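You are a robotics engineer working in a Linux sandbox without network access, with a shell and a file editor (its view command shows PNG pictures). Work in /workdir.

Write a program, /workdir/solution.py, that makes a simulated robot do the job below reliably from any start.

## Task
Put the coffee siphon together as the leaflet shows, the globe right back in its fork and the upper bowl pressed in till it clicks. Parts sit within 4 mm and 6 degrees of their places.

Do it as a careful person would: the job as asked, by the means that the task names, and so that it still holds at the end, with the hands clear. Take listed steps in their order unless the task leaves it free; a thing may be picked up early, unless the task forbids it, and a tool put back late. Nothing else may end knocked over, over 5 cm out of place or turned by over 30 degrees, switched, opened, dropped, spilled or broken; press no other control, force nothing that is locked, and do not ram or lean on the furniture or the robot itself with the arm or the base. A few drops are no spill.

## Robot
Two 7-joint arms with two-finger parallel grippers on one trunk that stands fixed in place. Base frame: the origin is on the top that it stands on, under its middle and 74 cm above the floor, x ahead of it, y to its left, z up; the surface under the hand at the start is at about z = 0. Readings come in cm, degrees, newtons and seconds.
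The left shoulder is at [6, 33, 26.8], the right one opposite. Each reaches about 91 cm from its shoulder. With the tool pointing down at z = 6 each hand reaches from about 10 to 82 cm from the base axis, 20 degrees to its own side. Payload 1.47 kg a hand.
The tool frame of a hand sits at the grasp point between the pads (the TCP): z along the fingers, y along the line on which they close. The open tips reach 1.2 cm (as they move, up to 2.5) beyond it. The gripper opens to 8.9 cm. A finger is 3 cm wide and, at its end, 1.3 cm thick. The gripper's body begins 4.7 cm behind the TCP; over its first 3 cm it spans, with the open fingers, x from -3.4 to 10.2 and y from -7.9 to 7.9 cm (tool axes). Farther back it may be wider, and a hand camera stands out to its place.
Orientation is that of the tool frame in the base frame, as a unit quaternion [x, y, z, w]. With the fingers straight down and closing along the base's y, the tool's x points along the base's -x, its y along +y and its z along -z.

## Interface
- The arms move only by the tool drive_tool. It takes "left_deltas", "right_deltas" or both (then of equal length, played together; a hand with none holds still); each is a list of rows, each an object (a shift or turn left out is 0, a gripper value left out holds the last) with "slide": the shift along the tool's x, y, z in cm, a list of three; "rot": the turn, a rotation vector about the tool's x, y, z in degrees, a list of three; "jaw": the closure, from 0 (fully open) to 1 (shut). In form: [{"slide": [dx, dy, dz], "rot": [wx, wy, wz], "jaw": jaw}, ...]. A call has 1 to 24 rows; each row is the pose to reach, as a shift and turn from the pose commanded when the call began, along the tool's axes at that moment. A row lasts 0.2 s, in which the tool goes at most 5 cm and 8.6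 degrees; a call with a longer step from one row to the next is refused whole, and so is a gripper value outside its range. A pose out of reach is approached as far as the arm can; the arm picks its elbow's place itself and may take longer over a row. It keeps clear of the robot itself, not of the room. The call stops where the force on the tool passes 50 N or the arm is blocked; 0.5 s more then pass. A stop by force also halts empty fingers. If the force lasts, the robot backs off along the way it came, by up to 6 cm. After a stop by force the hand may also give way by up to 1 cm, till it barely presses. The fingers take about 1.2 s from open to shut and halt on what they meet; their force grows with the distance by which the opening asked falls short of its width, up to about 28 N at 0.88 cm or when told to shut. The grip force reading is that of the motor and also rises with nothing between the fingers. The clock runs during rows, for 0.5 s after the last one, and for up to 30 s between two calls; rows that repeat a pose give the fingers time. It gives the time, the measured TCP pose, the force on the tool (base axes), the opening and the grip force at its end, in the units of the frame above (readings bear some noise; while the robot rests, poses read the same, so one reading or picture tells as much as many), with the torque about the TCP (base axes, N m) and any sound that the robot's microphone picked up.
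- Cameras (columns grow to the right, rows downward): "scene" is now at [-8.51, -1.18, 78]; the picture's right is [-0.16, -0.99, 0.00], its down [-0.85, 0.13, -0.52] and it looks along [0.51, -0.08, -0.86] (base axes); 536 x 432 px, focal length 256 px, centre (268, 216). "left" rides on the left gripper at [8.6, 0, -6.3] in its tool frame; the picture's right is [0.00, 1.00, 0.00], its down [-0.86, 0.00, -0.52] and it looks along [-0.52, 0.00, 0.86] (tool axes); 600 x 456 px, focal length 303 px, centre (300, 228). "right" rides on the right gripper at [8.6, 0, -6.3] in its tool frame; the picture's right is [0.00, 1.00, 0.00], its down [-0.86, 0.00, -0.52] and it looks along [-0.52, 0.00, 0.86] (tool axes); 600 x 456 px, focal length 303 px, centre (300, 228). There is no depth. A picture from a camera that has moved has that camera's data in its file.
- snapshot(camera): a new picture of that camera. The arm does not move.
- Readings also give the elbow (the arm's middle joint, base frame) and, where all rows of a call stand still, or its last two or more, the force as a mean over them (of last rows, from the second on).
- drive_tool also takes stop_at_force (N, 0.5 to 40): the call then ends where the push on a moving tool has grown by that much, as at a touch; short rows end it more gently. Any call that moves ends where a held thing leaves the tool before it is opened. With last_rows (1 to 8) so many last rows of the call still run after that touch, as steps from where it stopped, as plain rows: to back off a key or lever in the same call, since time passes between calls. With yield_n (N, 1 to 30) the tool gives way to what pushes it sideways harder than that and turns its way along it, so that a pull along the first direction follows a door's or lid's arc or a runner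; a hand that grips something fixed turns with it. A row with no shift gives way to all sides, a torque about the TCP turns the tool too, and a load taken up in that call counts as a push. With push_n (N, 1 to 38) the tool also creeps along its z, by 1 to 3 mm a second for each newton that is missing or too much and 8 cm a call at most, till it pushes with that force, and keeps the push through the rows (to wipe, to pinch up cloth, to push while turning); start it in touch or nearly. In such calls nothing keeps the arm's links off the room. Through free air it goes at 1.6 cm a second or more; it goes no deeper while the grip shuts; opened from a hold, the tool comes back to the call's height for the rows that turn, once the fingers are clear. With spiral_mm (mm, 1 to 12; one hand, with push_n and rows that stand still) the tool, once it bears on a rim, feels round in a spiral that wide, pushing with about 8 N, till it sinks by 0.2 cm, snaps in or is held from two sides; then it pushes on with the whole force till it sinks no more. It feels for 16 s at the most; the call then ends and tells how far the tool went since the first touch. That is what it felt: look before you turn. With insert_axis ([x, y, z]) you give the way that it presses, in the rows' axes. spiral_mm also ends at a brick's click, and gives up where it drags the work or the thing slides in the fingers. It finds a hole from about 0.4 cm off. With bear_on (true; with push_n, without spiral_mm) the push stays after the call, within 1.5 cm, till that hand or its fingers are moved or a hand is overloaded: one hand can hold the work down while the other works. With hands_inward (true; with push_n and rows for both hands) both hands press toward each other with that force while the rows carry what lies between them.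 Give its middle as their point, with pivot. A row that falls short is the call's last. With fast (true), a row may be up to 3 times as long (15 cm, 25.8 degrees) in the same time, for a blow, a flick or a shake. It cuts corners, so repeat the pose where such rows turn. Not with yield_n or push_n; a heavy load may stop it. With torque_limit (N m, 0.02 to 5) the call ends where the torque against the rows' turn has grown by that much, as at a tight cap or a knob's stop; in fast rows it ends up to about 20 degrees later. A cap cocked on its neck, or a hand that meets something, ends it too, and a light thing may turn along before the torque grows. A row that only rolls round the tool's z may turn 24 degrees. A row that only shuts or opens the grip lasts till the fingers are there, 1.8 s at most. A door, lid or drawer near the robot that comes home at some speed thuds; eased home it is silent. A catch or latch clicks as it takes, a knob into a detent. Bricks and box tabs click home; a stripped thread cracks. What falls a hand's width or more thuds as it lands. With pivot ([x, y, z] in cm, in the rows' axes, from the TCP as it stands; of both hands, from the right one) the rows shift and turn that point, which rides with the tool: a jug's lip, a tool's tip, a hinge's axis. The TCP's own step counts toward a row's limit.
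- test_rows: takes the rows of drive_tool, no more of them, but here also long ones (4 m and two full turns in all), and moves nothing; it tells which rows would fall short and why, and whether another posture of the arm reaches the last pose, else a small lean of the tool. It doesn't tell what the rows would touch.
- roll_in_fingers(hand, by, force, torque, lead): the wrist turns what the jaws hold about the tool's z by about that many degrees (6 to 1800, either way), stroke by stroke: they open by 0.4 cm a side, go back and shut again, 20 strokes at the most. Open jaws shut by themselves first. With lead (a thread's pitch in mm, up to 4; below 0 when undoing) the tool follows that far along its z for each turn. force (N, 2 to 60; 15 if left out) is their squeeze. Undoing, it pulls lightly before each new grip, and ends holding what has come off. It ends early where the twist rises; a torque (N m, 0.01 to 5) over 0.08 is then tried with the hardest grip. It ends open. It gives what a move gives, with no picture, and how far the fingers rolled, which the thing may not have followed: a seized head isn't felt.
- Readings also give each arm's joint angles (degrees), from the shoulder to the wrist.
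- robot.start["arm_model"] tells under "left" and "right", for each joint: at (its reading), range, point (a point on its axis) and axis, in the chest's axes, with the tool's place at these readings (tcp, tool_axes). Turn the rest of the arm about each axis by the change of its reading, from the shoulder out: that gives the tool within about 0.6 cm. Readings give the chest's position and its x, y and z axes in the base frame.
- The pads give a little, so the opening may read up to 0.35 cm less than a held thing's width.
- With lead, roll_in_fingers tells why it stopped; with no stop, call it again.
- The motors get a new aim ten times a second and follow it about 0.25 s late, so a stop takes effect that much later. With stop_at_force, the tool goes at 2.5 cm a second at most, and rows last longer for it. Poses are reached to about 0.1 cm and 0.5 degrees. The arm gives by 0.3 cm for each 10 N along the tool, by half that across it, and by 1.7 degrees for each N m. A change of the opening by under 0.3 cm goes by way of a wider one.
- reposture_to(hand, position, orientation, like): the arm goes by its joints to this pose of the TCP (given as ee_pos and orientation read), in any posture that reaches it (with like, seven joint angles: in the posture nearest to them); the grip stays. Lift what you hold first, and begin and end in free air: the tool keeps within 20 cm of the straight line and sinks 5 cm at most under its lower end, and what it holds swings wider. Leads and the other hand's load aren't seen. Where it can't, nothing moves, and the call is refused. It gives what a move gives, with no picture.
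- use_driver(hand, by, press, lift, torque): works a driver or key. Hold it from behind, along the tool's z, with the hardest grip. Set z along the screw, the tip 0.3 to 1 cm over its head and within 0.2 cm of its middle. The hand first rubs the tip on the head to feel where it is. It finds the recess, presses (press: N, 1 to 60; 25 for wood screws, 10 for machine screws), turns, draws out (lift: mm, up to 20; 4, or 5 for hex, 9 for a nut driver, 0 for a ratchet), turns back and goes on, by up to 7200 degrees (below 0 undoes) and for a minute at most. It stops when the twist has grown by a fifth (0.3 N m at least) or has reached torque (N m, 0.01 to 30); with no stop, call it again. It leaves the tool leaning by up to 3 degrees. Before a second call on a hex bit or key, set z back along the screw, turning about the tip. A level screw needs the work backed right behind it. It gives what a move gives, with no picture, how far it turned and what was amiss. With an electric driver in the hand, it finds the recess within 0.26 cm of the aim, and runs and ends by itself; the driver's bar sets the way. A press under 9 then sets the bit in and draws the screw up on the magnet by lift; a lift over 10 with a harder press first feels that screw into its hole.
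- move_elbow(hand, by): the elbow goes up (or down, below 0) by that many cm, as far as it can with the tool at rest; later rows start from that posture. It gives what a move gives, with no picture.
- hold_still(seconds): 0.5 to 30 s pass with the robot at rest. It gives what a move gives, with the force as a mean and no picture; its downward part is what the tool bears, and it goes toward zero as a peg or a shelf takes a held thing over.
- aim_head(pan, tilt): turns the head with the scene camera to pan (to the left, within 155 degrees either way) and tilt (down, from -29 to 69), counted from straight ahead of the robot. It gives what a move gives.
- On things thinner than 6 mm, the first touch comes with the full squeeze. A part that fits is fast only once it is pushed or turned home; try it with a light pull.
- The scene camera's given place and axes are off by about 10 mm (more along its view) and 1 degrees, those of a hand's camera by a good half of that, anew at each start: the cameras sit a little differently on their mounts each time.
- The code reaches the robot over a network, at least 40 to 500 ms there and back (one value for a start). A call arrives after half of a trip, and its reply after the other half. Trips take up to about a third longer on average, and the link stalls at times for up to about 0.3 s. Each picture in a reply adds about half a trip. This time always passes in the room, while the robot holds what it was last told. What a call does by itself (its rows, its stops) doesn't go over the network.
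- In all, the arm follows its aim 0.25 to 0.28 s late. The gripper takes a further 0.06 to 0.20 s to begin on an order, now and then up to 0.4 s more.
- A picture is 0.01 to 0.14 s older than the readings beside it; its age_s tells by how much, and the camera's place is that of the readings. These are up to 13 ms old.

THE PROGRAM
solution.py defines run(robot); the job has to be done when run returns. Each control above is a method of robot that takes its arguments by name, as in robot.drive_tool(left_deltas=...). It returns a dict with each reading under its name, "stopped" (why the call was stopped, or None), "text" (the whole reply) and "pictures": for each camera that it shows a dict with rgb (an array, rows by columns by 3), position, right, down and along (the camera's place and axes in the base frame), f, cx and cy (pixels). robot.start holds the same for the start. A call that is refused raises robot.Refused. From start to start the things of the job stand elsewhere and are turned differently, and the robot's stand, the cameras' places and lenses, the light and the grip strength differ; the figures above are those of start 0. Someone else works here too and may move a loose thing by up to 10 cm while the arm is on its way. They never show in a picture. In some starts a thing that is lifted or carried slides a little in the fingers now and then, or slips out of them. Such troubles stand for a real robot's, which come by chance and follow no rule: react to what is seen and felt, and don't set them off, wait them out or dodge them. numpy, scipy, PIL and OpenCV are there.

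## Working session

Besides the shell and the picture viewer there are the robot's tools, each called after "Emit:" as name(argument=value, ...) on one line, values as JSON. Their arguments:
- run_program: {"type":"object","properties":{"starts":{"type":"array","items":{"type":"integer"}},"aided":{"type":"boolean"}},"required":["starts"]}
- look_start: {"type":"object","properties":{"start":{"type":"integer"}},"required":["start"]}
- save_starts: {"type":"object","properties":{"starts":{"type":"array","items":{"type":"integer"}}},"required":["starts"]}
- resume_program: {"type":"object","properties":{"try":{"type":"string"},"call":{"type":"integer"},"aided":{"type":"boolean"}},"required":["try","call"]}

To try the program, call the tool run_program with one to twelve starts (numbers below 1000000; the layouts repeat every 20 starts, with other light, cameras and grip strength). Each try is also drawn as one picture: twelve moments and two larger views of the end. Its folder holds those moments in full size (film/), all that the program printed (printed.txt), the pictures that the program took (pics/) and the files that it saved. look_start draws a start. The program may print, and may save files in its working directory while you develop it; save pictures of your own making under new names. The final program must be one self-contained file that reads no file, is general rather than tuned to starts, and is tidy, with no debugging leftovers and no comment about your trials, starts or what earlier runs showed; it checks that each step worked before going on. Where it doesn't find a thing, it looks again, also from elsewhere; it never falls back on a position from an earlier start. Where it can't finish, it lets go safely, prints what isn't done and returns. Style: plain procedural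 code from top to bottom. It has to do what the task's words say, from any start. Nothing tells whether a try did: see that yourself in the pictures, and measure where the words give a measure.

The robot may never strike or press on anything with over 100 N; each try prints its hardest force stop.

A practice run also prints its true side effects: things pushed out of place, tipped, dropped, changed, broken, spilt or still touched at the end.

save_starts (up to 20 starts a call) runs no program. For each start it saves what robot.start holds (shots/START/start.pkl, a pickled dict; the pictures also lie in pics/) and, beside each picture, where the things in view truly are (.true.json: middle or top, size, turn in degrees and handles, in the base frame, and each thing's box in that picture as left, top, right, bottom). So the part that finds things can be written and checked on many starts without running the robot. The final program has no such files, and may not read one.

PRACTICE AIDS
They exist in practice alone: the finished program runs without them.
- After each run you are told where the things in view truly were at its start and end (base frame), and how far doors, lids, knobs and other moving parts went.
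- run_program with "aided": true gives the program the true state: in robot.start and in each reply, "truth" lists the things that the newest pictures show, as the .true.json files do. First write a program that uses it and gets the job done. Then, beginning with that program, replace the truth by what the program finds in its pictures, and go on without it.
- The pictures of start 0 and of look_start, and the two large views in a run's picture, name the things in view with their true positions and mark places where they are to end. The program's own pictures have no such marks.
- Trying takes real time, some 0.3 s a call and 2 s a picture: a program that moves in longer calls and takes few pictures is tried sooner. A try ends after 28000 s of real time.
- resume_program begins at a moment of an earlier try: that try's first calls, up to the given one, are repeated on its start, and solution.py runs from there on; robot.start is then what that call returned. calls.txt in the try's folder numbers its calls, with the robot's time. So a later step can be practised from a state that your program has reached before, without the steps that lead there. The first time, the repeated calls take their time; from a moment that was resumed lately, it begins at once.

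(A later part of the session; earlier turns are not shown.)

```bash
cd /workdir && cat src/a_geom.py src/b_shapes.py src/c_robot.py
```

```text
"""Assemble a coffee siphon: burner, globe, upper bowl, filter rod, lid.

Lengths are in cm, angles in degrees, forces in N. Poses are 4 x 4 matrices in the base frame.
"""
import cv2
import numpy as np
from scipy.ndimage import map_coordinates
from scipy.spatial import ConvexHull
from scipy.spatial.transform import Rotation

HANDS = ("left", "right")
UP = np.array([0.0, 0.0, 1.0])

# What is known at the moment: the robot's readings, the things' poses, the cameras' errors.
state = {}


class Trouble(Exception):
    """A step did not go as planned."""


# ---------------------------------------------------------------- poses

def unit(v):
    v = np.asarray(v, float)
    return v / np.maximum(np.linalg.norm(v, axis=-1, keepdims=True), 1e-9)


def shift(x=0.0, y=0.0, z=0.0):
    T = np.eye(4)
    T[:3, 3] = x, y, z
    return T


def turn(x=0.0, y=0.0, z=0.0):
    T = np.eye(4)
    T[:3, :3] = Rotation.from_rotvec([x, y, z], degrees=True).as_matrix()
    return T


def inverse(T):
    return np.linalg.inv(T)


def apply(T, points):
    return points @ np.swapaxes(T[..., :3, :3], -1, -2) + T[..., None, :3, 3]


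def from_twist(d):
    return shift(*d[:3]) @ turn(*d[3:])


def to_twist(T):
    return np.r_[T[:3, 3], Rotation.from_matrix(T[:3, :3]).as_rotvec(degrees=True)]


def angle_between(a, b):
    return np.degrees(np.arccos(np.clip(np.sum(unit(a) * unit(b), -1), -1, 1)))


def polyline(poses, step, angle):
    """The poses with as many put in between as keep the steps within the given sizes."""
    out = [poses[0]]
    for a, b in zip(poses, poses[1:]):
        d = to_twist(inverse(a) @ b)
        n = max(1, int(np.ceil(max(np.linalg.norm(d[:3]) / step, np.linalg.norm(d[3:]) / angle) - 1e-6)))
        out += [a @ from_twist(d * k / n) for k in range(1, n + 1)]
    return np.array(out)


# ---------------------------------------------------------------- shapes

DARK, WARM, PALE, GLASS, STEEL = range(5)


def distance_field(outline):
    """Signed distance to a flat outline: a grid, the place of its first cell and the cells' size."""
    low, high = outline.min(0) - 8, outline.max(0) + 8
    cell = (high - low).max() / 700
    size = ((high - low) / cell).astype(int)
    inside = np.zeros((size[1], size[0]), np.uint8)
    cv2.fillPoly(inside, [np.round((outline - low) / cell * 16).astype(np.int32)], 1, shift=4)
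    out, into = (cv2.distanceTransform(m, cv2.DIST_L2, cv2.DIST_MASK_PRECISE) for m in (1 - inside, inside))
    return (out - np.maximum(into - 1, 0)) * cell, low, cell


def sides(outline):
    """Start, span and outward normal of each side of a counter-clockwise outline."""
    span = np.roll(outline, -1, 0) - outline
    return outline, span, unit(span[:, ::-1] * [1, -1])


def spread(length, gap=0.35):
    n = max(1, int(round(length / gap)))
    return (np.arange(n) + 0.5) / n


def lathe(profile, colour, at=np.eye(4)):
    """A turned part from its (radius, height) profile.

    Each row of its edges is a point, the edge's direction and the normals of the two faces.
    """
    start, span, normal = sides(np.array(profile, float))

    def revolve(v, a):
        return np.stack([v[0] * np.cos(a), v[0] * np.sin(a), v[1] + 0 * a], 1)

    edges = []
    facets, half = np.arange(48) * np.pi / 24, np.pi / 48
    for i, (p, d, n) in enumerate(zip(start, span, normal)):
        if p[0] > 0 and normal[i - 1] @ d < 0:
            a = spread(max(2 * np.pi * p[0], 8)) * 2 * np.pi
            edges.append(np.stack([revolve(p, a), revolve((1, 0), a + np.pi / 2),
                                   revolve(normal[i - 1], a), revolve(n, a)], 1))
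        if max(p[0], p[0] + d[0]) > 0 and abs(d[1]) > 0.12:
            for t in spread(np.linalg.norm(d)):
                edges.append(np.stack([revolve(p + t * d, facets), revolve(unit(d), facets),
                                       revolve(n, facets - half), revolve(n, facets + half)], 1))
    whole = np.r_[start, start[::-1] * [-1, 1]] if start[0, 0] == 0 else start
    return {"field": distance_field(whole), "heights": None, "edges": np.concatenate(edges),
            "at": at, "colour": colour}


def prism(outline, low, high, colour, at=np.eye(4)):
    """A flat part from its outline and the heights of its two faces."""
    start, span, normal = sides(np.array(outline, float))
    edges = []
    for i, (p, d, n) in enumerate(zip(start, span, normal)):
        for z, face in ((low, -UP), (high, UP)):
            edges += [[[*(p + t * d), z], [*unit(d), 0], [*n, 0], face] for t in spread(np.linalg.norm(d))]
        if normal[i - 1] @ d < 0:
            edges += [[[*p, low + t * (high - low)], UP, [*normal[i - 1], 0], [*n, 0]]
                      for t in spread(high - low)]
    return {"field": distance_field(start), "heights": (low, high), "edges": np.array(edges, float),
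            "at": at, "colour": colour}


def block(x0, x1, y0, y1, z0, z1, colour, at=np.eye(4)):
    return prism([(x0, y0), (x1, y0), (x1, y1), (x0, y1)], z0, z1, colour, at)


def arc(x, y, radius, first, last, n=7):
    return [(x + radius * np.cos(a), y + radius * np.sin(a)) for a in np.radians(np.linspace(first, last, n))]


def mirrored(half):
    return half + [(x, -y) for x, y in half[::-1] if abs(y) > 1e-6]


def shape(*parts):
    edges = []
    for part in parts:
        e = part["edges"] @ part["at"][:3, :3].T
        e[:, 0] += part["at"][:3, 3]
        edges.append(e)
        part["from"] = inverse(part["at"])
    counts = [len(e) for e in edges]
    edges = np.concatenate(edges)
    return {"parts": parts, "edges": edges, "box": (edges[:, 0].min(0), edges[:, 0].max(0)),
            "colour": np.repeat([p["colour"] for p in parts], counts)}


def shape_distance(name, points, opaque_only=False):
    """Signed distance from points, given in a thing's own frame, to its surface."""
    best = np.full(len(points), 99.0)
    for part in SHAPES[name]["parts"]:
        if opaque_only and part["colour"] == GLASS:
            continue
        x, y, z = apply(part["from"], points).T
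        (grid, low, cell), heights = part["field"], part["heights"]
        u, v = (x, y) if heights else (np.hypot(x, y), z)
        u, v = (u - low[0]) / cell + 0.5, (v - low[1]) / cell + 0.5
        col, row = np.clip(u, 0, grid.shape[1] - 1), np.clip(v, 0, grid.shape[0] - 1)
        d = grid[row.astype(int), col.astype(int)] + np.maximum(abs(u - col), abs(v - row)) * cell
        if heights:
            h = np.maximum(heights[0] - z, z - heights[1])
            d = np.where((d > 0) & (h > 0), np.hypot(d, h), np.maximum(d, h))
        best = np.minimum(best, d)
    return best


def distance(things, points, reach=6.0, opaque_only=False):
    """Distance from each point to the nearest of the things; beyond reach it may be too small."""
    best = np.full(len(points), 99.0)
    for name, T in things.items():
        local = apply(inverse(T), points)
        low, high = SHAPES[name]["box"]
        d = np.linalg.norm(np.maximum(np.maximum(low - local, local - high), 0), axis=1)
        near = d < np.minimum(reach, np.maximum(best, 1e-3))
        if near.any():
            d[near] = shape_distance(name, local[near], opaque_only)
        best = np.minimum(best, d)
    return best


# The stand's frame lies under its ring, with x out of the fork; a part's lies at its lower end.
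BASE_TOP, RING_TOP, FORK_TOP, COLLAR_LOW, GLOBE_TOP = 1.4, 1.95, 16.5, 9.7, 11.2
BOWL_SEAT, BOWL_RIM, REST_TOP, LID_SEAT = 9.65, 19.5, 10.4, 0.6
ROD_SEAT, ROD_TOP, ROD_SUNK = 4.5, 12.3, 1.0
ROD_IN_REST = shift(4.5, 0, REST_TOP - ROD_SEAT)
PARTS = ("burner", "globe", "bowl", "rod", "lid")
FIXTURES = ("stand", "rest", "leaflet")
BOARD = shift(9.63, 0, 0.58) @ turn(y=-30)

SHAPES = {
    "stand": shape(
        prism(mirrored(arc(4.15, 3.22, 3.05, 0, 95) + arc(-8.15, 2.14, 3.05, 95, 180)), 0, BASE_TOP, DARK),
        lathe([(2.7, BASE_TOP), (3.1, BASE_TOP), (3.1, 1.85), (3, RING_TOP), (2.8, RING_TOP), (2.7, 1.85)], STEEL),
        lathe([(0, BASE_TOP), (0.56, BASE_TOP), (0.56, 4.5), (0.85, 4.5), (1.3, 6), (1.3, 13), (0.88, 15), (0.56, 15),
               (0.56, 16.8), (0.85, 16.95), (0.85, 17.4), (0.65, 17.7), (0, 17.7)], STEEL, shift(-8.2)),
        prism(mirrored(arc(0, 0, 1.97, 180, 90) + [(2.65, 1.97), (3.4, 2.3), (3.4, 3), (-1.8, 3), (-4.2, 1.1),
                                                   (-9.45, 1.1)]), FORK_TOP - 0.6, FORK_TOP, STEEL)),
    "burner": shape(
        lathe([(0, 0), (2.38, 0), (2.47, 0.1), (2.47, 2.55), (1.2, 3.45), (1.2, 3.7), (0.6, 3.7), (0.6, 4.15),
               (0.4, 4.15), (0.4, 4.6), (0, 4.6)], WARM)),
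    "globe": shape(
        lathe([(1.65, COLLAR_LOW), (2.46, COLLAR_LOW), (2.46, GLOBE_TOP), (1.65, GLOBE_TOP)], DARK),
        lathe([(0, 0)] + arc(0, 3.8, 3.88, -77, 63, 14) + [(1.76, COLLAR_LOW), (0, COLLAR_LOW)], GLASS)),
    "bowl": shape(
        lathe([(0, 7.75), (1.3, 7.75), (1.55, 8.35), (1.58, BOWL_SEAT), (2.08, BOWL_SEAT), (2.08, 10.2), (0, 10.2)],
              DARK),
        lathe([(0, 0), (0.58, 0), (0.58, 7.75), (0, 7.75)], GLASS),
        lathe([(0, 10.2), (1.2, 10.2), (2.58, 11.25), (2.92, 12.6), (2.92, BOWL_RIM), (0, BOWL_RIM)], GLASS)),
    "rod": shape(
        lathe([(0, 0), (0.3, 0), (0.3, ROD_SEAT), (0.85, 4.7), (1.03, 5.3), (0.72, 6.3), (0.43, 6.8), (0.45, 10),
               (0.67, 10.6), (0.65, 12.1), (0.5, ROD_TOP), (0, ROD_TOP)], PALE)),
    "lid": shape(
        lathe([(0, 0), (2.6, 0), (2.6, LID_SEAT), (3.08, LID_SEAT), (3.08, 1), (0.75, 1.3), (0.75, 1.7),
               (0.9, 1.85), (0.88, 2.95), (0.75, 3.1), (0, 3.1)], DARK)),
    "rest": shape(
        block(-7.6, 7.6, -4, 4, 0, 0.6, WARM), block(-7, 7, -3.2, 3.2, 8.65, REST_TOP, WARM),
        block(-7, -6, -3.2, 3.2, 0.6, 8.65, WARM), block(6, 7, -3.2, 3.2, 0.6, 8.65, WARM)),
    "leaflet": shape(
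        block(-0.2, 0, -21, 21, 0, 30, PALE, BOARD), block(-9.65, 9.65, -21, 21, 0, 0.5, PALE),
        *[prism([(-8.5, 0.5), (9, 0.5), (-2.5, 20)], y - 0.15, y + 0.15, PALE, turn(x=90)) for y in (-14, 14)]),
    "unseen": shape(
        prism(mirrored([(100, 90), (-30, 90), (-30, 34)] + arc(6, 33, 16, 175, -175, 16) + [(-30, 32)]), 0, 27, PALE)),
}


# ---------------------------------------------------------------- the robot's body

OPEN = 8.9
ELBOW_RANGE = (15, 165)


def tip_depth(width):
    """How far the fingertips reach beyond the TCP at this opening."""
    return np.sqrt(5.5 ** 2 - (width / 2 - 0.9) ** 2) - 3.0


def box_balls(x0, x1, y0, y1, z0, z1, gap=1.3):
    """Balls (x, y, z, radius) that fill a box, with bare points along its edges."""
    low, high = np.minimum([x0, y0, z0], [x1, y1, z1]), np.maximum([x0, y0, z0], [x1, y1, z1])
    r = (high - low).min() / 2
    core = np.meshgrid(*[np.linspace(a + r, b - r, int(np.ceil((b - a - 2 * r) / (1.3 * r) - 1e-6)) + 1)
                         for a, b in zip(low, high)])
    grid = np.stack(np.meshgrid(*[np.linspace(a, b, int(np.ceil((b - a) / gap)) + 1)
                                  for a, b in zip(low, high)]), -1).reshape(-1, 3)
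    rim = grid[(np.isclose(grid, low) | np.isclose(grid, high)).sum(1) >= 2]
    return np.r_[np.stack([*core, 0 * core[0] + r], -1).reshape(-1, 4), np.c_[rim, np.zeros(len(rim))]]


def finger_balls(width):
    y, z = width / 2, tip_depth(width)
    one = np.r_[box_balls(-1.55, 1.55, y, y + 1.3, z - 4.3, z, 1.1),
                [[0, y + 1.1, z - 5, 1.2], [0, y + 1.9, z - 6.1, 1.3]]]
    return np.r_[one, one * [1, -1, 1, 1]]


PALM = np.r_[
    box_balls(-2.7, 2.7, -4.9, 4.9, -10.1, -4.7, 2.5),
    [[0, y, z, 3.5] for y in (-1.8, 0, 1.8) for z in (-10, -12.3)],
    [[0, 0, z, 3.9] for z in (-15, -17.5, -20)],
    [[0, s * y, z, 0.9] for s in (-1, 1) for y, z in ((6.2, -4.6), (6.9, -5.5), (7.5, -6.6), (6.2, -7.3))],
    box_balls(-5.9, -3.4, -1.7, 1.7, -11.8, -8, 2),
    box_balls(7.2, 10.4, -1.5, 1.5, -9, -5.8, 1.7),
    [[x, 0, z, 0.8] for x, z in ((4, -11.6), (5.2, -10.8), (6.4, -10))],
]


def hand_balls(width):
    return np.r_[finger_balls(width), PALM]


def thing_balls(name):
    """Bare points on the surface of a thing that is carried."""
    points = SHAPES[name]["edges"][:, 0]
    _, keep = np.unique(np.round(points / 1.2), axis=0, return_index=True)
    return np.c_[points[keep], np.zeros(len(keep))]


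def moved(T, balls):
    points = apply(T, balls[:, :3])
    return np.concatenate([points, np.broadcast_to(balls[:, 3:], points.shape[:-1] + (1,))], -1)


def arm_model(given, chest):
    """An arm's model in the base frame, with each joint's turn as three matrices: 1, sine and 1 - cosine."""
    points, axes = np.array(given["point"]) + chest, unit(given["axis"])
    K = np.zeros((7, 4, 4))
    K[:, :3, :3] = np.cross(np.eye(3), axes[:, None])
    K[:, :3, 3] = np.cross(points, axes)
    tool = shift(*(given["tcp"] + chest))
    tool[:3, :3] = Rotation.from_matrix(np.array(given["tool_axes"]).T).as_matrix()
    limits = np.array(given["range"], float) + [4, -4]
    limits[3] = ELBOW_RANGE
    return {"at": np.array(given["at"]), "K": K, "tool": tool, "limits": limits.T,
            "lines": np.stack([np.c_[points, np.ones(7)], np.c_[axes, np.zeros(7)]], 2)}


def chain(hand, q):
    """Tool poses, joint points and joint axes for a stack of postures."""
    model = state["arms"][hand]
    a = np.radians(np.atleast_2d(q) - model["at"])[..., None, None]
    frames = np.eye(4) + np.sin(a) * model["K"] + (1 - np.cos(a)) * (model["K"] @ model["K"])
    for i in range(1, 7):
        frames[:, i] = frames[:, i - 1] @ frames[:, i]
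    lines = frames @ model["lines"]
    return frames[:, 6] @ model["tool"], lines[..., :3, 0], lines[..., :3, 1]


def arm_balls(T, points, axes):
    """Balls round the upper arm (the first 7), the elbow and forearm (9) and the wrist (the last 6)."""
    shoulder, top, elbow, wrist, flange = (points[:, i] for i in (1, 2, 3, 4, 6))
    upper, fore = top - shoulder, axes[:, 4] * np.sign(np.sum(axes[:, 4] * (elbow - wrist), 1))[:, None]
    knee, head = (wrist + 22 * fore + elbow) / 2, flange - 9.7 * T[:, :3, 2]
    balls = [(shoulder + f * upper + s * 6 * axes[:, 1], 5.8) for f in (0.1, 0.3) for s in (-1, 1)]
    balls += [(shoulder + f * upper, 6.5) for f in (0.5, 0.7, 0.9)]
    balls += [(p + s * 5 * axes[:, 3], 5.3) for p in (elbow, knee) for s in (-1, 1)]
    balls += [(wrist + d * fore, r) for d, r in ((24, 6), (19, 5), (14, 5), (10, 6), (6, 7))]
    balls += [(wrist + s * 3.5 * axes[:, 5], 4.4) for s in (-1, 1)]
    balls += [(p, 4.2) for p in (head, head - 2 * T[:, :3, 2], head + 3 * T[:, :3, 2], (head + wrist) / 2)]
    centres, radii = zip(*balls)
    return np.dstack([np.stack(centres, 1), np.tile(radii, (len(T), 1))])


def column_balls(hand):
    x, y, z = state["arms"][hand]["lines"][0, :3, 0]
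    return np.array([[x, y, h, 6.3] for h in np.linspace(0, z, 7)])


MAST = np.array([[0, 0, 2, 5.8], [0, 0, 6, 5.5], [2.5, 0, 10, 3.2]]
                + [[-0.11 * z, 0, z, 3.0] for z in range(10, 72, 3)] + [[-8, 0, 78, 10]], float)
ROUGH_HAND = np.array([[0, -4, -1, 3.5], [0, 4, -1, 3.5], [0, -3.5, -6.5, 5], [0, 3.5, -6.5, 5],
                       [0, 0, -12, 6.3], [0, 0, -18, 4.5], [8.5, 0, -7.5, 3]])


def body_balls(hand):
    """One arm with its hand and column, as it stands now and in the postures that are booked for it."""
    frames = chain(hand, [joints(hand), *state["booked"].get(hand, [])])
    return np.concatenate([*arm_balls(*frames), *moved(frames[0], ROUGH_HAND), column_balls(hand)])


def carried_balls(hand):
    """A hand, with the part that it may hold, in the tool's frame."""
    balls = hand_balls(opening(hand))
    if state["held"] and state["held"][0] == hand:
        _, name, hold = state["held"]
        return np.r_[balls, moved(inverse(hold), thing_balls(name))]
    return balls


def other(hand):
    return HANDS[hand == "left"]


def joints(hand):
    return np.array(state["reading"][hand + "_joint angles"], float)


def tool_pose(hand):
    T = shift(*state["reading"][hand + "_ee_pos"])
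    T[:3, :3] = Rotation.from_quat(state["reading"][hand + "_orientation"]).as_matrix()
    return T


def opening(hand):
    return state["reading"][hand + "_gripper_width"]


def solve_arm(hand, poses, seeds, rounds=40):
    """Postures for a stack of tool poses, each from its seed, and which of them reach their pose."""
    q, (low, high) = np.array(seeds, float), state["arms"][hand]["limits"]
    poses = np.broadcast_to(poses, (len(q), 4, 4))
    busy = np.arange(len(q))
    for _ in range(rounds):
        T, points, axes = chain(hand, q[busy])
        twist = Rotation.from_matrix(poses[busy, :3, :3] @ T[:, :3, :3].transpose(0, 2, 1)).as_rotvec()
        error = np.c_[poses[busy, :3, 3] - T[:, :3, 3], 20 * twist]
        J = np.concatenate([np.cross(axes, T[:, None, :3, 3] - points), 20 * axes], 2)
        step = np.degrees(J @ np.linalg.solve(J.transpose(0, 2, 1) @ J + 2 * np.eye(6), error[..., None]))[..., 0]
        step /= np.maximum(1, abs(step).max(1, keepdims=True) / 25)
        q[busy] = np.clip(q[busy] + step, low, high)
        busy = busy[np.linalg.norm(error, axis=1) > 0.05]
        if not len(busy):
            break
    return q, ~np.isin(np.arange(len(q)), busy)


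def seed_postures(hand, poses, rng):
    """Random postures with the elbow up and the arm turned toward each pose."""
    n, (shoulder, axis) = len(poses), state["arms"][hand]["lines"][0, :3].T
    way = poses[:, :3, 3] - 20 * poses[:, :3, 2] - shoulder
    q = rng.uniform([-45, -40, -50, 50, -170, -40, -170], [45, 40, 50, 140, 170, 140, 170], (n, 7))
    q[:, 0] += np.degrees(np.arctan2(way[:, 1], way[:, 0])) * axis[2]
    return np.clip(q, *state["arms"][hand]["limits"])


# ---------------------------------------------------------------- clearances

def world_gap(balls, things, reach=3.0):
    """Least gap of each set of balls to the things and the table."""
    flat = balls.reshape(-1, 4)
    gap = np.minimum(distance(things, flat[:, :3], reach + flat[:, 3]), flat[:, 2]) - flat[:, 3]
    return gap.reshape(balls.shape[:-1]).min(-1)


def balls_gap(a, b):
    """Least gap between two sets of balls, or between those of two stacks of sets."""
    p, q = a[..., :3], b[..., :3]
    squared = np.sum(p * p, -1)[..., None] + np.sum(q * q, -1)[..., None, :] - 2 * p @ np.swapaxes(q, -1, -2)
    return (np.sqrt(abs(squared)) - a[..., :, None, 3] - b[..., None, :, 3]).min((-1, -2))


def arm_gap(hand, q, things):
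    """Least gap of each posture's links to the things, and of its links and hand to the robot."""
    frames = chain(hand, q)
    arm, rough = arm_balls(*frames), moved(frames[0], ROUGH_HAND)
    end = np.concatenate([arm[:, -6:], rough], 1)
    return np.min([world_gap(arm, things), balls_gap(arm, MAST),
                   balls_gap(rough, MAST) + 1,
                   balls_gap(np.concatenate([arm, rough], 1), body_balls(other(hand))) - 1,
                   balls_gap(end, column_balls(hand)), balls_gap(end, arm[:, :7]) + 1,
                   balls_gap(rough, arm[:, 7:13]) + 2], 0)


def follow(hand, q, path):
    """The postures along a stack of tool paths, from the first ones on, and which paths are kept to."""
    postures, good = [q], np.ones(len(q), bool)
    for k in range(1, path.shape[1]):
        q, reached = solve_arm(hand, path[:, k], q, 8)
        good &= reached & (abs(q - postures[-1]).max(1) < 22)
        postures.append(q)
    return np.stack(postures, 1), good


def rank_postures(hand, paths, things, near, tries=10):
    """Ways for the arm along tool paths of equal length: (cost, path's index, postures), the best first."""
    rng = np.random.default_rng(state["plans"])
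    state["plans"] += 1
    index = np.repeat(np.arange(len(paths)), tries)
    seeds = seed_postures(hand, paths[index, 0], rng)
    seeds[::tries] = near
    q, good = solve_arm(hand, paths[index, 0], seeds)
    if good.any():
        good[good] = arm_gap(hand, q[good], things) > 1
    if not good.any():
        return []
    q, kept = follow(hand, q[good], paths[index[good]])
    q, index = q[kept], index[good][kept]
    if not len(q):
        return []
    gap = arm_gap(hand, q.reshape(-1, 7), things).reshape(len(q), -1).min(1)
    low, high = state["arms"][hand]["limits"]
    slack = np.minimum(q - low, high - q).min((1, 2))
    bend = abs(q[:, :, 5]).min(1)
    elbow = chain(hand, q[:, -1])[1][:, 3, 2]
    cost = (np.maximum(4 - gap, 0) + np.maximum(20 - slack, 0) / 7 + np.maximum(20 - bend, 0) / 10
            + np.maximum(50 - elbow, 0) / 8 + abs(q[:, 0] - near).sum(1) / 200)
    return [(cost[i], index[i], q[i]) for i in np.argsort(cost) if gap[i] > 1 and slack[i] > 1]


def joint_route(hand, start, goal, things, load, attempts):
    """A free route in joint space for the arm with these balls at its tool, or None.

    Where the straight one is blocked, a tree is grown from each end in so many attempts.
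    """
    def room(q):
        balls = moved(chain(hand, q)[0], load)
        return np.min([world_gap(balls, things) - 2.5, arm_gap(hand, q, things) - 2,
                       balls_gap(balls[:, ::12], np.r_[MAST, column_balls(hand), body_balls(other(hand))]) - 1], 0)

    ends = np.array([start, goal])
    excused = np.maximum(-room(ends), 0) + 0.1

    def advance(a, b):
        """The last posture on the straight way from a to b before anything comes too near."""
        q = np.linspace(a, b, int(abs(b - a).max() / 2) + 2)
        excuse = (excused * np.clip(1.3 - abs(q[:, None] - ends).max(2) / 15, 0, 1)).max(1)
        for first in range(1, len(q), 12):
            blocked = np.flatnonzero(room(q[first:first + 12]) + excuse[first:first + 12] < 0)
            if len(blocked):
                return q[max(first + blocked[0] - 3, 0)]
        return b

    if advance(start, goal) is goal:
        return [start, goal]
    if not attempts:
        return None
    rng, lifts = np.random.default_rng(state["plans"]), np.repeat([10, 22], 2)
    seeds = start + rng.uniform(0, 1, (attempts, 1)) * (goal - start) + rng.normal(0, 15, (attempts, 7))
    seeds[:4] = start, goal, start, goal
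    poses = chain(hand, seeds)[0]
    poses[:4, 2, 3] += lifts
    poses[4:, :3, 3] += rng.uniform(0.2, 1, (attempts - 4, 1)) * (
        rng.uniform([20, -35, 25], [60, 35, 60], (attempts - 4, 3)) - poses[4:, :3, 3])
    trees = [[[start]], [[goal]]]
    for attempt, target in enumerate(solve_arm(hand, poses, seeds, 12)[0]):
        grown, fixed = trees[attempt % 2], trees[1 - attempt % 2]
        branch = min(grown, key=lambda b: np.linalg.norm(b[-1] - target))
        node = advance(branch[-1], target)
        if abs(node - branch[-1]).max() < 3:
            continue
        grown.append(branch + [node])
        branch = min(fixed, key=lambda b: np.linalg.norm(b[-1] - node))
        reached = advance(branch[-1], node)
        if reached is node:
            left = (grown[-1] + branch[::-1])[::-1 if attempt % 2 else 1]
            route = [left.pop(0)]
            while left:
                k = next(k for k in range(len(left))[::-1] if k == 0 or advance(route[-1], left[k]) is left[k])
                route, left = route + [left[k]], left[k + 1:]
            return route
        fixed.append(branch + [reached])
    return None


def first_route(options, things):
    """Of (cost, hand, posture, balls at the tool), the best first, one that can be reached: (index, route)."""
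    near_best = [k for k, option in enumerate(options[:10]) if option[0] < options[0][0] + 1]
    for k, attempts in [(k, 0) for k in near_best] + [(k, 60) for k in range(min(len(options), 8))]:
        _, hand, posture, load = options[k]
        route = joint_route(hand, joints(hand), posture, things, load, attempts)
        if route:
            return k, route
    return None, None
```

```bash
cd /workdir && cat src/d_fit.py src/d_search.py
```

```text
# ---------------------------------------------------------------- fitting shapes to the edges in pictures

FIRM = 1e-3
CAMERA_SLACK = {"scene": (1.5, 1.5, 2, 1.5, 1.5, 1.5), "left": (0.7, 0.7, 0.7, 0.8, 0.8, 0.8),
                "right": (0.7, 0.7, 0.7, 0.8, 0.8, 0.8)}


def as_picture(camera, shot):
    """What is kept of a shot: the image, the camera, and the robot's parts that hide things in it."""
    pose = shift(*shot["position"])
    pose[:3, :3] = Rotation.from_matrix(np.array([shot["right"], shot["down"], shot["along"]]).T).as_matrix()
    hiding = [MAST[:-1] if camera in HANDS else MAST[:-7] * [1, 1, 1, 0.7]]
    for hand in HANDS:
        balls = finger_balls(opening(hand)) if hand == camera else hand_balls(opening(hand))
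        hiding += [moved(tool_pose(hand), balls[balls[:, 3] > 0] + [0, 0, 0, 0.35]), column_balls(hand),
                   arm_balls(*chain(hand, joints(hand)))[0]]
    return {"camera": camera, "pose": pose, "f": shot["f"], "centre": np.array([shot["cx"], shot["cy"]]) - 0.5,
            "image": cv2.GaussianBlur(shot["rgb"].astype(np.float32), (0, 0), 0.6), "hiding": np.concatenate(hiding)}


def camera_pose(picture):
    return picture["pose"] @ from_twist(state["errors"][picture["camera"]])


def project(picture, points):
    """Pixels of points, and the points in the camera's frame."""
    local = apply(inverse(camera_pose(picture)), points)
    return picture["centre"] + picture["f"] * local[..., :2] / np.maximum(local[..., 2:], 0.5), local


def in_picture(picture, points, border=6):
    pixels, local = project(picture, points)
    size = np.array(picture["image"].shape[1::-1])
    return (pixels > border).all(-1) & (pixels < size - 1 - border).all(-1) & (local[..., 2] > 2)


def in_sight(eye, points, things, balls, start=0.3):
    """Which points neither the opaque parts of the things nor the balls hide from the eye (or eyes)."""
    way, length = unit(eye - points), np.linalg.norm(eye - points, axis=1)
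    along = way @ balls[:, :3].T - np.sum(way * points, 1)[:, None]
    squared = np.sum(balls[:, :3] ** 2, 1) - 2 * points @ balls[:, :3].T + np.sum(points ** 2, 1)[:, None]
    seen = ~((squared - along ** 2 < balls[:, 3] ** 2) & (along > 0) & (along < length[:, None] - 1)).any(1)
    gone, busy = np.full(len(points), float(start)), np.flatnonzero(seen)
    for _ in range(22):
        if not len(busy):
            break
        d = distance(things, points[busy] + way[busy] * gone[busy, None], 1.5, opaque_only=True)
        seen[busy[d < -0.02]] = False
        gone[busy] += np.maximum(d, 0.25)
        busy = busy[(d >= -0.02) & (gone[busy] < np.minimum(length[busy] - 2, 40))]
    return seen


def outline(name, T, eye):
    """Indices of the edge samples that a thing turns toward an eye."""
    edges = SHAPES[name]["edges"]
    facing = np.einsum("nkj,nj->nk", edges[:, 2:], apply(inverse(T), eye[None]) - edges[:, 0]) > 0
    sharp = np.sum(edges[:, 2] * edges[:, 3], 1) < 0.5
    return np.flatnonzero((facing[:, 0] != facing[:, 1]) | (facing.all(1) & sharp))


def contours(pictures, name, things):
    """For each picture, the indices of a thing's edge samples that show in it."""
    points, eyes, found = apply(things[name], SHAPES[name]["edges"][:, 0]), [], []
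    for picture in pictures:
        eye = camera_pose(picture)[:3, 3]
        index = outline(name, things[name], eye)
        index = index[in_picture(picture, points[index])]
        found.append(index[in_sight(eye, points[index], {}, picture["hiding"])])
        eyes.append(np.tile(eye, (len(found[-1]), 1)))
    seen = in_sight(np.concatenate(eyes), points[np.concatenate(found)], things, np.zeros((0, 4)))
    return [index[part] for index, part in zip(found, np.split(seen, np.cumsum([len(i) for i in found])))]


def find_edges(picture, name, T, index, reach):
    """For each edge sample: how far across the edge the picture shows it, how clearly, and the way across.

    Offsets are in pixels, or in coarser steps where the thing is close.
    """
    edges = SHAPES[name]["edges"][index]
    points, turned = apply(T, edges[:, 0]), edges[:, 1:] @ T[:3, :3].T
    pixels, local = project(picture, points)
    along = project(picture, points + 0.35 * turned[:, 0])[0] - pixels
    zoom = np.maximum(picture["f"] / local[:, 2:] / 13, 1)
    spacing, along = np.linalg.norm(along, axis=1), unit(along) * zoom
    across = along[:, ::-1] * [1, -1]
    outward = project(picture, points + 0.1 * (turned[:, 1] + turned[:, 2]))[0] - pixels
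    across *= np.where(np.sum(across * outward, 1) < 0, -1, 1)[:, None]
    steps = np.arange(-reach - 2, reach + 2.01, 0.5)
    profile = 0
    for offset in (-1.5, 0, 1.5):
        at = (pixels + offset * along)[:, None] + steps[:, None] * across[:, None]
        profile = profile + cv2.remap(picture["image"], at.astype(np.float32), None, cv2.INTER_LINEAR,
                                      borderMode=cv2.BORDER_REPLICATE) / 3
    level = profile.mean((1, 2))[:, None] + 20
    slope = profile[:, 4:-2] - profile[:, 2:-4]
    facing = np.einsum("nkj,nj->nk", turned[:, 1:], camera_pose(picture)[:3, 3] - points) > 0
    colour = SHAPES[name]["colour"][index, None]
    unlikely = (colour == DARK) & (facing[:, :1] != facing[:, 1:]) & (slope.sum(2) < 0)
    strength = np.linalg.norm(slope, axis=2) * np.where(unlikely, 0.4, 1)
    line = np.linalg.norm(profile[:, 3:-3] - (profile[:, :-6] + profile[:, 6:]) / 2, axis=2)
    strength = np.where(colour == GLASS, line, strength) / level
    middle = strength[:, 1:-1]
    peaks = (middle >= strength[:, :-2]) & (middle >= strength[:, 2:])
    k = np.argmax(peaks * np.sqrt(middle) * np.exp(-0.7 * (steps[4:-4] / reach) ** 2), 1)
    rows = np.arange(len(k))
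    a, b, c = (strength[rows, k + i] for i in range(3))
    offset = steps[4:-4][k] + np.clip(0.25 * (c - a) / np.maximum(2 * b - a - c, 1e-6), -0.5, 0.5)
    clarity = peaks[rows, k] * b ** 2 / (b ** 2 + 0.07 ** 2)
    share = np.minimum(spacing / 4, 1) * np.where(colour[:, 0] == GLASS, 0.5, 1)
    pull = np.c_[across, -np.sum(across * local[:, :2], 1) / local[:, 2]] * picture["f"] / local[:, 2:] / zoom ** 2
    return offset, clarity, share, pull, points, local


def fit(pictures, things, loose, reaches=(6, 4, 3, 2, 2), cameras=()):
    """Move the loose things, and mend the named cameras' errors, till the edges match the pictures.

    loose: for each name a frame, and how far the thing may shift and turn along that frame's axes.
    In each picture an outline may also lie a little aside, or be a little too wide.
    Returns the poses and, for each loose thing, the share of its edges found and how many were looked for.
    """
    first, things, names = dict(things), dict(things), list(loose)
    slack = np.concatenate([loose[n][1] for n in names] + [CAMERA_SLACK[c] for c in cameras])
    x = np.concatenate([np.zeros(6 * len(names))] + [state["errors"][c] for c in cameras])
    for round_no, reach in enumerate(reaches):
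        if round_no % 3 == 0:
            samples = {name: contours(pictures, name, things) for name in names}
        groups = []
        for name in names:
            for picture, index in zip(pictures, samples[name]):
                if len(index) < 5:
                    continue
                offset, clarity, share, pull, points, local = find_edges(picture, name, things[name], index, reach)
                frame, k = loose[name][0], 6 * names.index(name)
                g = pull @ camera_pose(picture)[:3, :3].T @ frame[:3, :3]
                J = np.zeros((len(index), len(x) + 3))
                J[:, k:k + 6] = np.c_[g, np.radians(np.cross(apply(inverse(frame), points) - x[k:k + 3], g))]
                if picture["camera"] in cameras:
                    k = 6 * (len(names) + cameras.index(picture["camera"]))
                    J[:, k:k + 6] = -np.c_[pull, np.radians(np.cross(local, pull))]
                J[:, -3:] = np.c_[0.4 * unit(pull[:, :2]), np.full(len(index), 0.4)]
                groups.append({"name": name, "J": J, "offset": offset, "left": offset,
                               "weight": clarity * share, "share": share.sum()})
        step = np.zeros(len(x))
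        for scale in np.geomspace(reach / 2, max(reach / 5, 0.5), 4):
            H, b = np.diag(slack ** -2.0), -x / slack ** 2
            for group in groups:
                weighted = group["J"].T * (group["weight"] / (1 + (group["left"] / scale) ** 2) ** 2 / (2 * scale) ** 2)
                A = weighted @ np.c_[group["J"], group["offset"]]
                group["own"] = np.linalg.solve(A[-3:, -4:-1] + np.eye(3), A[-3:])
                A = A[:-3] - A[:-3, -4:-1] @ group["own"]
                H, b = H + A[:, :-4], b + A[:, -1]
            step = np.linalg.solve(H, b)
            for group in groups:
                own = group["own"][:, -1] - group["own"][:, :-4] @ step
                group["left"] = group["offset"] - group["J"] @ np.r_[step, own]
        x = x + step
        for k, name in enumerate(names):
            things[name] = loose[name][0] @ from_twist(x[6 * k:6 * k + 6]) @ inverse(loose[name][0]) @ first[name]
        for k, camera in enumerate(cameras, len(names)):
            state["errors"][camera] = x[6 * k:6 * k + 6]
    support = {}
    for name in names:
        own = [group for group in groups if group["name"] == name]
        sought = sum(group["share"] for group in own)
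        support[name] = sum(g["weight"] @ np.exp(-g["left"] ** 2 / 1.3) for g in own) / max(sought, 1), sought
    return things, support


def centre_of(name, T):
    return apply(T, np.mean(SHAPES[name]["box"], 0)[None])[0]


def on_table(name, T, scale=1.0):
    """The ways in which a thing that stands or lies somewhere can be off its pose."""
    frame = shift(*centre_of(name, T)) @ turn(z=np.degrees(np.arctan2(T[1, 2], T[0, 2])))
    if T[2, 2] < 0.995:
        return frame, np.array([1.5, 1.5, 0.3, FIRM, 4, 10]) * scale
    return frame, np.array([1.5, 1.5, FIRM, FIRM, FIRM, 8 if name in FIXTURES else FIRM]) * scale




def adrift(name, T, cm, degrees):
    """The ways in which a part can be off its pose where nothing is known to hold it."""
    return T @ shift(*np.mean(SHAPES[name]["box"], 0)), np.array([cm, cm, cm, degrees, degrees, FIRM])
# ---------------------------------------------------------------- searching pictures for things

CELL = 0.5
AREA = (-45, 95, -90, 90)

# The share of a thing's edges that pictures have to show for it to count as seen.
ENOUGH = {"stand": 0.5, "rest": 0.46, "leaflet": 0.36, "burner": 0.5, "globe": 0.42, "bowl": 0.37, "rod": 0.36,
          "lid": 0.52}


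def resting(name, tilt, height=0.0):
    """A thing's pose when it rests at this tilt on a surface, with its middle over the origin."""
    T = turn(y=tilt)
    low = apply(T, SHAPES[name]["edges"][:, 0])[:, 2].min()
    return shift(-centre_of(name, T)[0] * (tilt != 0), 0, height - low) @ T


RESTING = {name: [resting(name, tilt) for tilt in tilts] for name, tilts in {
    "stand": [0], "rest": [0], "burner": [0, 90], "globe": [0, 102], "bowl": [79], "rod": [93],
    "lid": [0, 135]}.items()}


def colour_maps(picture):
    """How dark, warm and pale each pixel is against the table, how much like a thin line, and whether it counts."""
    if "maps" not in picture:
        image = picture["image"] + 2
        counts = np.ones(image.shape[:2], np.float32)
        pixels, local = project(picture, picture["hiding"][:, :3])
        for pixel, depth, r in zip(pixels, local[:, 2], picture["hiding"][:, 3]):
            if depth > r and abs(pixel).max() < 3000:
                cv2.circle(counts, pixel.round().astype(int).tolist(), int(1.1 * picture["f"] * r / depth), 0, -1)
        table = np.stack(np.meshgrid(np.arange(-5, 60.0), np.arange(-35, 25.0), [0]), -1).reshape(-1, 3)
        u, v = project(picture, table[in_picture(picture, table)])[0].astype(int).T
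        plain = image[v, u][counts[v, u] > 0]
        image = image / np.median(plain if len(plain) > 150 else image[counts >= counts.max()], 0)
        level = image.mean(2)
        chroma = cv2.GaussianBlur((image[..., 0] - image[..., 2]) / (3 * level), (0, 0), 1)
        warm = np.clip((chroma - 0.07) / 0.06, 0, 1)
        dark = np.clip((0.9 - level) / 0.35, 0, 1) * (1 - warm)
        pale = np.clip((chroma - 0.012) / 0.015, 0, 1) * (1 - warm) * np.clip((level - 0.5) / 0.2, 0, 1)
        pale = cv2.morphologyEx(pale, cv2.MORPH_CLOSE, np.ones((9, 9)))
        line = np.clip(abs(level - cv2.medianBlur(level, 5)) / 0.04, 0, 1)
        picture["maps"] = [m.astype(np.float32) * counts for m in (dark, warm, pale, line)], counts
    return picture["maps"]


def seen_from_above(pictures, colour, z, area):
    """A colour's share at this height over the area, as a mean over the pictures."""
    x, y = np.meshgrid(np.arange(area[0], area[1], CELL), np.arange(area[2], area[3], CELL))
    total, weight = np.zeros(x.shape, np.float32), np.full(x.shape, 0.7, np.float32)
    for picture in pictures:
        (maps, counts), M = colour_maps(picture), inverse(camera_pose(picture))[:3]
        K = np.array([[picture["f"], 0, picture["centre"][0]], [0, picture["f"], picture["centre"][1]], [0, 0, 1]])
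        plane = M @ [[CELL, 0, area[0]], [0, CELL, area[2]], [0, 0, z], [0, 0, 1]]
        ahead = M[2, 0] * x + M[2, 1] * y + M[2, 2] * z + M[2, 3] > 3
        for target, source in ((total, maps[colour]), (weight, counts)):
            target += ahead * cv2.warpPerspective(source, K @ plane, x.shape[::-1],
                                                  flags=cv2.INTER_LINEAR | cv2.WARP_INVERSE_MAP)
    return total / weight


def pattern(name, T):
    """Points that tell a thing by their colour from above: (points, colours, weights)."""
    inset = {"stand": 0.8, "rest": 0.8, "globe": 0.45, "rod": 0.4}.get(name, 0.6)
    index = outline(name, T, np.array([0, 0, 1000.0]))
    edges, colours = SHAPES[name]["edges"][index], SHAPES[name]["colour"][index]
    points = apply(T, edges[:, 0])
    outward = unit((edges[:, 2] + edges[:, 3]) @ T[:3, :3].T * [1, 1, 0])
    keep = in_sight(points + 100 * UP, points + 0.1 * outward, {name: T}, np.zeros((0, 4))) & (colours != STEEL)
    keep &= in_sight(points - 100 * UP, points + 0.8 * outward, {name: T}, np.zeros((0, 4)))
    _, spaced = np.unique(np.round(points[keep] / (1.4 * inset)), axis=0, return_index=True)
    marks = []
    for point, way, colour in zip(points[keep][spaced], outward[keep][spaced], colours[keep][spaced]):
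        if colour == GLASS:
            marks += [(point, GLASS, 1), (point + 2 * inset * way, GLASS, -0.5), (point - inset * way, DARK, -0.3)]
        else:
            marks += [(point - inset * way, colour, 1), (point + (0.4 + inset) * way, colour, -0.9)]
    return [np.array(column) for column in zip(*marks)]


def guesses(pictures, name, count):
    """Likely poses of a thing, from the colours in the pictures."""
    rim, layers, found = 28, {}, []
    wide = np.array(AREA) + np.array([-1, 1, -1, 1]) * rim * CELL
    for pose in RESTING[name]:
        points, colours, weights = pattern(name, pose)
        keys = [(colour, round(z)) for colour, z in zip(colours, points[:, 2])]
        for key in set(keys) - set(layers):
            layers[key] = seen_from_above(pictures, *key, wide)
        rows, cols = np.array(layers[keys[0]].shape) - 2 * rim
        turns = range(0, 360, 10) if name in FIXTURES or pose[2, 2] < 0.99 else [0]
        scores = np.zeros((len(turns), rows, cols), np.float32)
        for score, angle in zip(scores, turns):
            cells = np.round(apply(turn(z=angle), points)[:, :2] / CELL).astype(int) + rim
            for (i, j), key, weight in zip(cells, keys, weights / weights[weights > 0].sum()):
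                cv2.scaleAdd(layers[key][j:j + rows, i:i + cols], weight, score, score)
        for _ in range(count):
            k, j, i = np.unravel_index(scores.argmax(), scores.shape)
            found.append((scores[k, j, i], shift(AREA[0] + i * CELL, AREA[2] + j * CELL) @ turn(z=turns[k]) @ pose))
            scores[np.arange(k - 2, k + 3) % len(turns), max(j - 5, 0):j + 6, max(i - 5, 0):i + 6] = -1
    return sorted(found, key=lambda guess: -guess[0])[:count]


def leaflet_guesses(pictures):
    """Likely poses of the leaflet's easel: those whose silhouette covers most of what is pale."""
    corners = np.array([(x, y, z) for x, z in ((-9.65, 0), (9.65, 0), (-5.4, 26.6)) for y in (-21, 21)], float)
    gains = [cv2.resize(1.6 * maps[PALE] - 0.6 * counts, None, fx=1 / 8, fy=1 / 8, interpolation=cv2.INTER_AREA)
             for maps, counts in map(colour_maps, pictures)]

    def cover(places):
        poses, total = np.array([shift(x, y) @ turn(z=a) for x, y, a in places]), np.zeros(len(places))
        for picture, gain in zip(pictures, gains):
            pixels = np.clip(project(picture, apply(poses, corners))[0], -8000, 8000).round().astype(np.int32)
            for k, polygon in enumerate(pixels):
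                total[k] += np.vdot(cv2.fillConvexPoly(0 * gain, cv2.convexHull(polygon), 1, shift=3), gain)
        return total, poses

    x0, x1, y0, y1 = AREA
    grid, found = np.mgrid[x0:x1:10, y0:y1:10, 0:360:30].reshape(3, -1).T, []
    best = grid[np.argsort(-cover(grid)[0])[:3]]
    for place in np.r_[best, best + [0, 0, 180]]:
        for size in np.geomspace(4, 0.7, 9):
            near = place + size * np.mgrid[-1:2, -1:2, -2:3:2].reshape(3, -1).T
            total, poses = cover(near)
            place = near[total.argmax()]
        found.append((total.max(), poses[total.argmax()]))
    return sorted(found, key=lambda guess: -guess[0])


def clashes(name, T):
    """Whether a thing at this pose would stick in another one or in the robot."""
    points = apply(T, thing_balls(name)[:, :3])
    balls = np.r_[MAST[:3], column_balls("left"), column_balls("right")]
    inside = distance(surroundings(name, "unseen"), points, 1.0, opaque_only=True) < -0.3
    return inside.mean() > 0.08 or balls_gap(np.c_[points, np.zeros(len(points))], balls) < -2.5


def recognise(pictures, name, candidates, cameras=()):
    """Fit the candidate poses of a thing to the pictures and keep the best, if it is good enough."""
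    errors, best = dict(state["errors"]), None
    reaches = (16, 12, 8, 6, 4, 3, 2) if name == "leaflet" else (10, 7, 5, 3, 2, 2)
    for T in candidates:
        state["errors"] = dict(errors)
        things, support = fit(pictures, {**surroundings("unseen"), name: T}, {name: on_table(name, T, 2)},
                              reaches, cameras)
        if name in PARTS and support[name][0] < ENOUGH[name] + 0.15:
            propped = fit(pictures, things, {name: adrift(name, things[name], 1.5, 12)}, reaches)
            if propped[1][name][0] > support[name][0] + 0.1:
                things, support = propped
        share, sought = support[name]
        share *= sought / (sought + 10)
        if sought > 40 and share > ENOUGH[name] and (not best or share > best[0]):
            best = share, things[name], state["errors"]
            if share > ENOUGH[name] + 0.22:
                break
    state["errors"] = best[2] if best else errors
    state["things"].pop(name, None)
    if best:
        state["things"][name] = best[1]
    return bool(best)


def find(pictures, name, cameras=()):
    """Search the pictures for a thing, resting in any way. Tells whether it is there."""
    if name == "rod" and "rest" in state["things"]:
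        if recognise(pictures, name, [state["things"]["rest"] @ turn(z=a) @ ROD_IN_REST for a in (0, 180)]):
            return True
    found = leaflet_guesses(pictures) if name == "leaflet" else guesses(pictures, name, 12)
    likely = [T for score, T in found if score > 0.4 * found[0][0] and not clashes(name, T)]
    return recognise(pictures, name, likely[:6], cameras)
```

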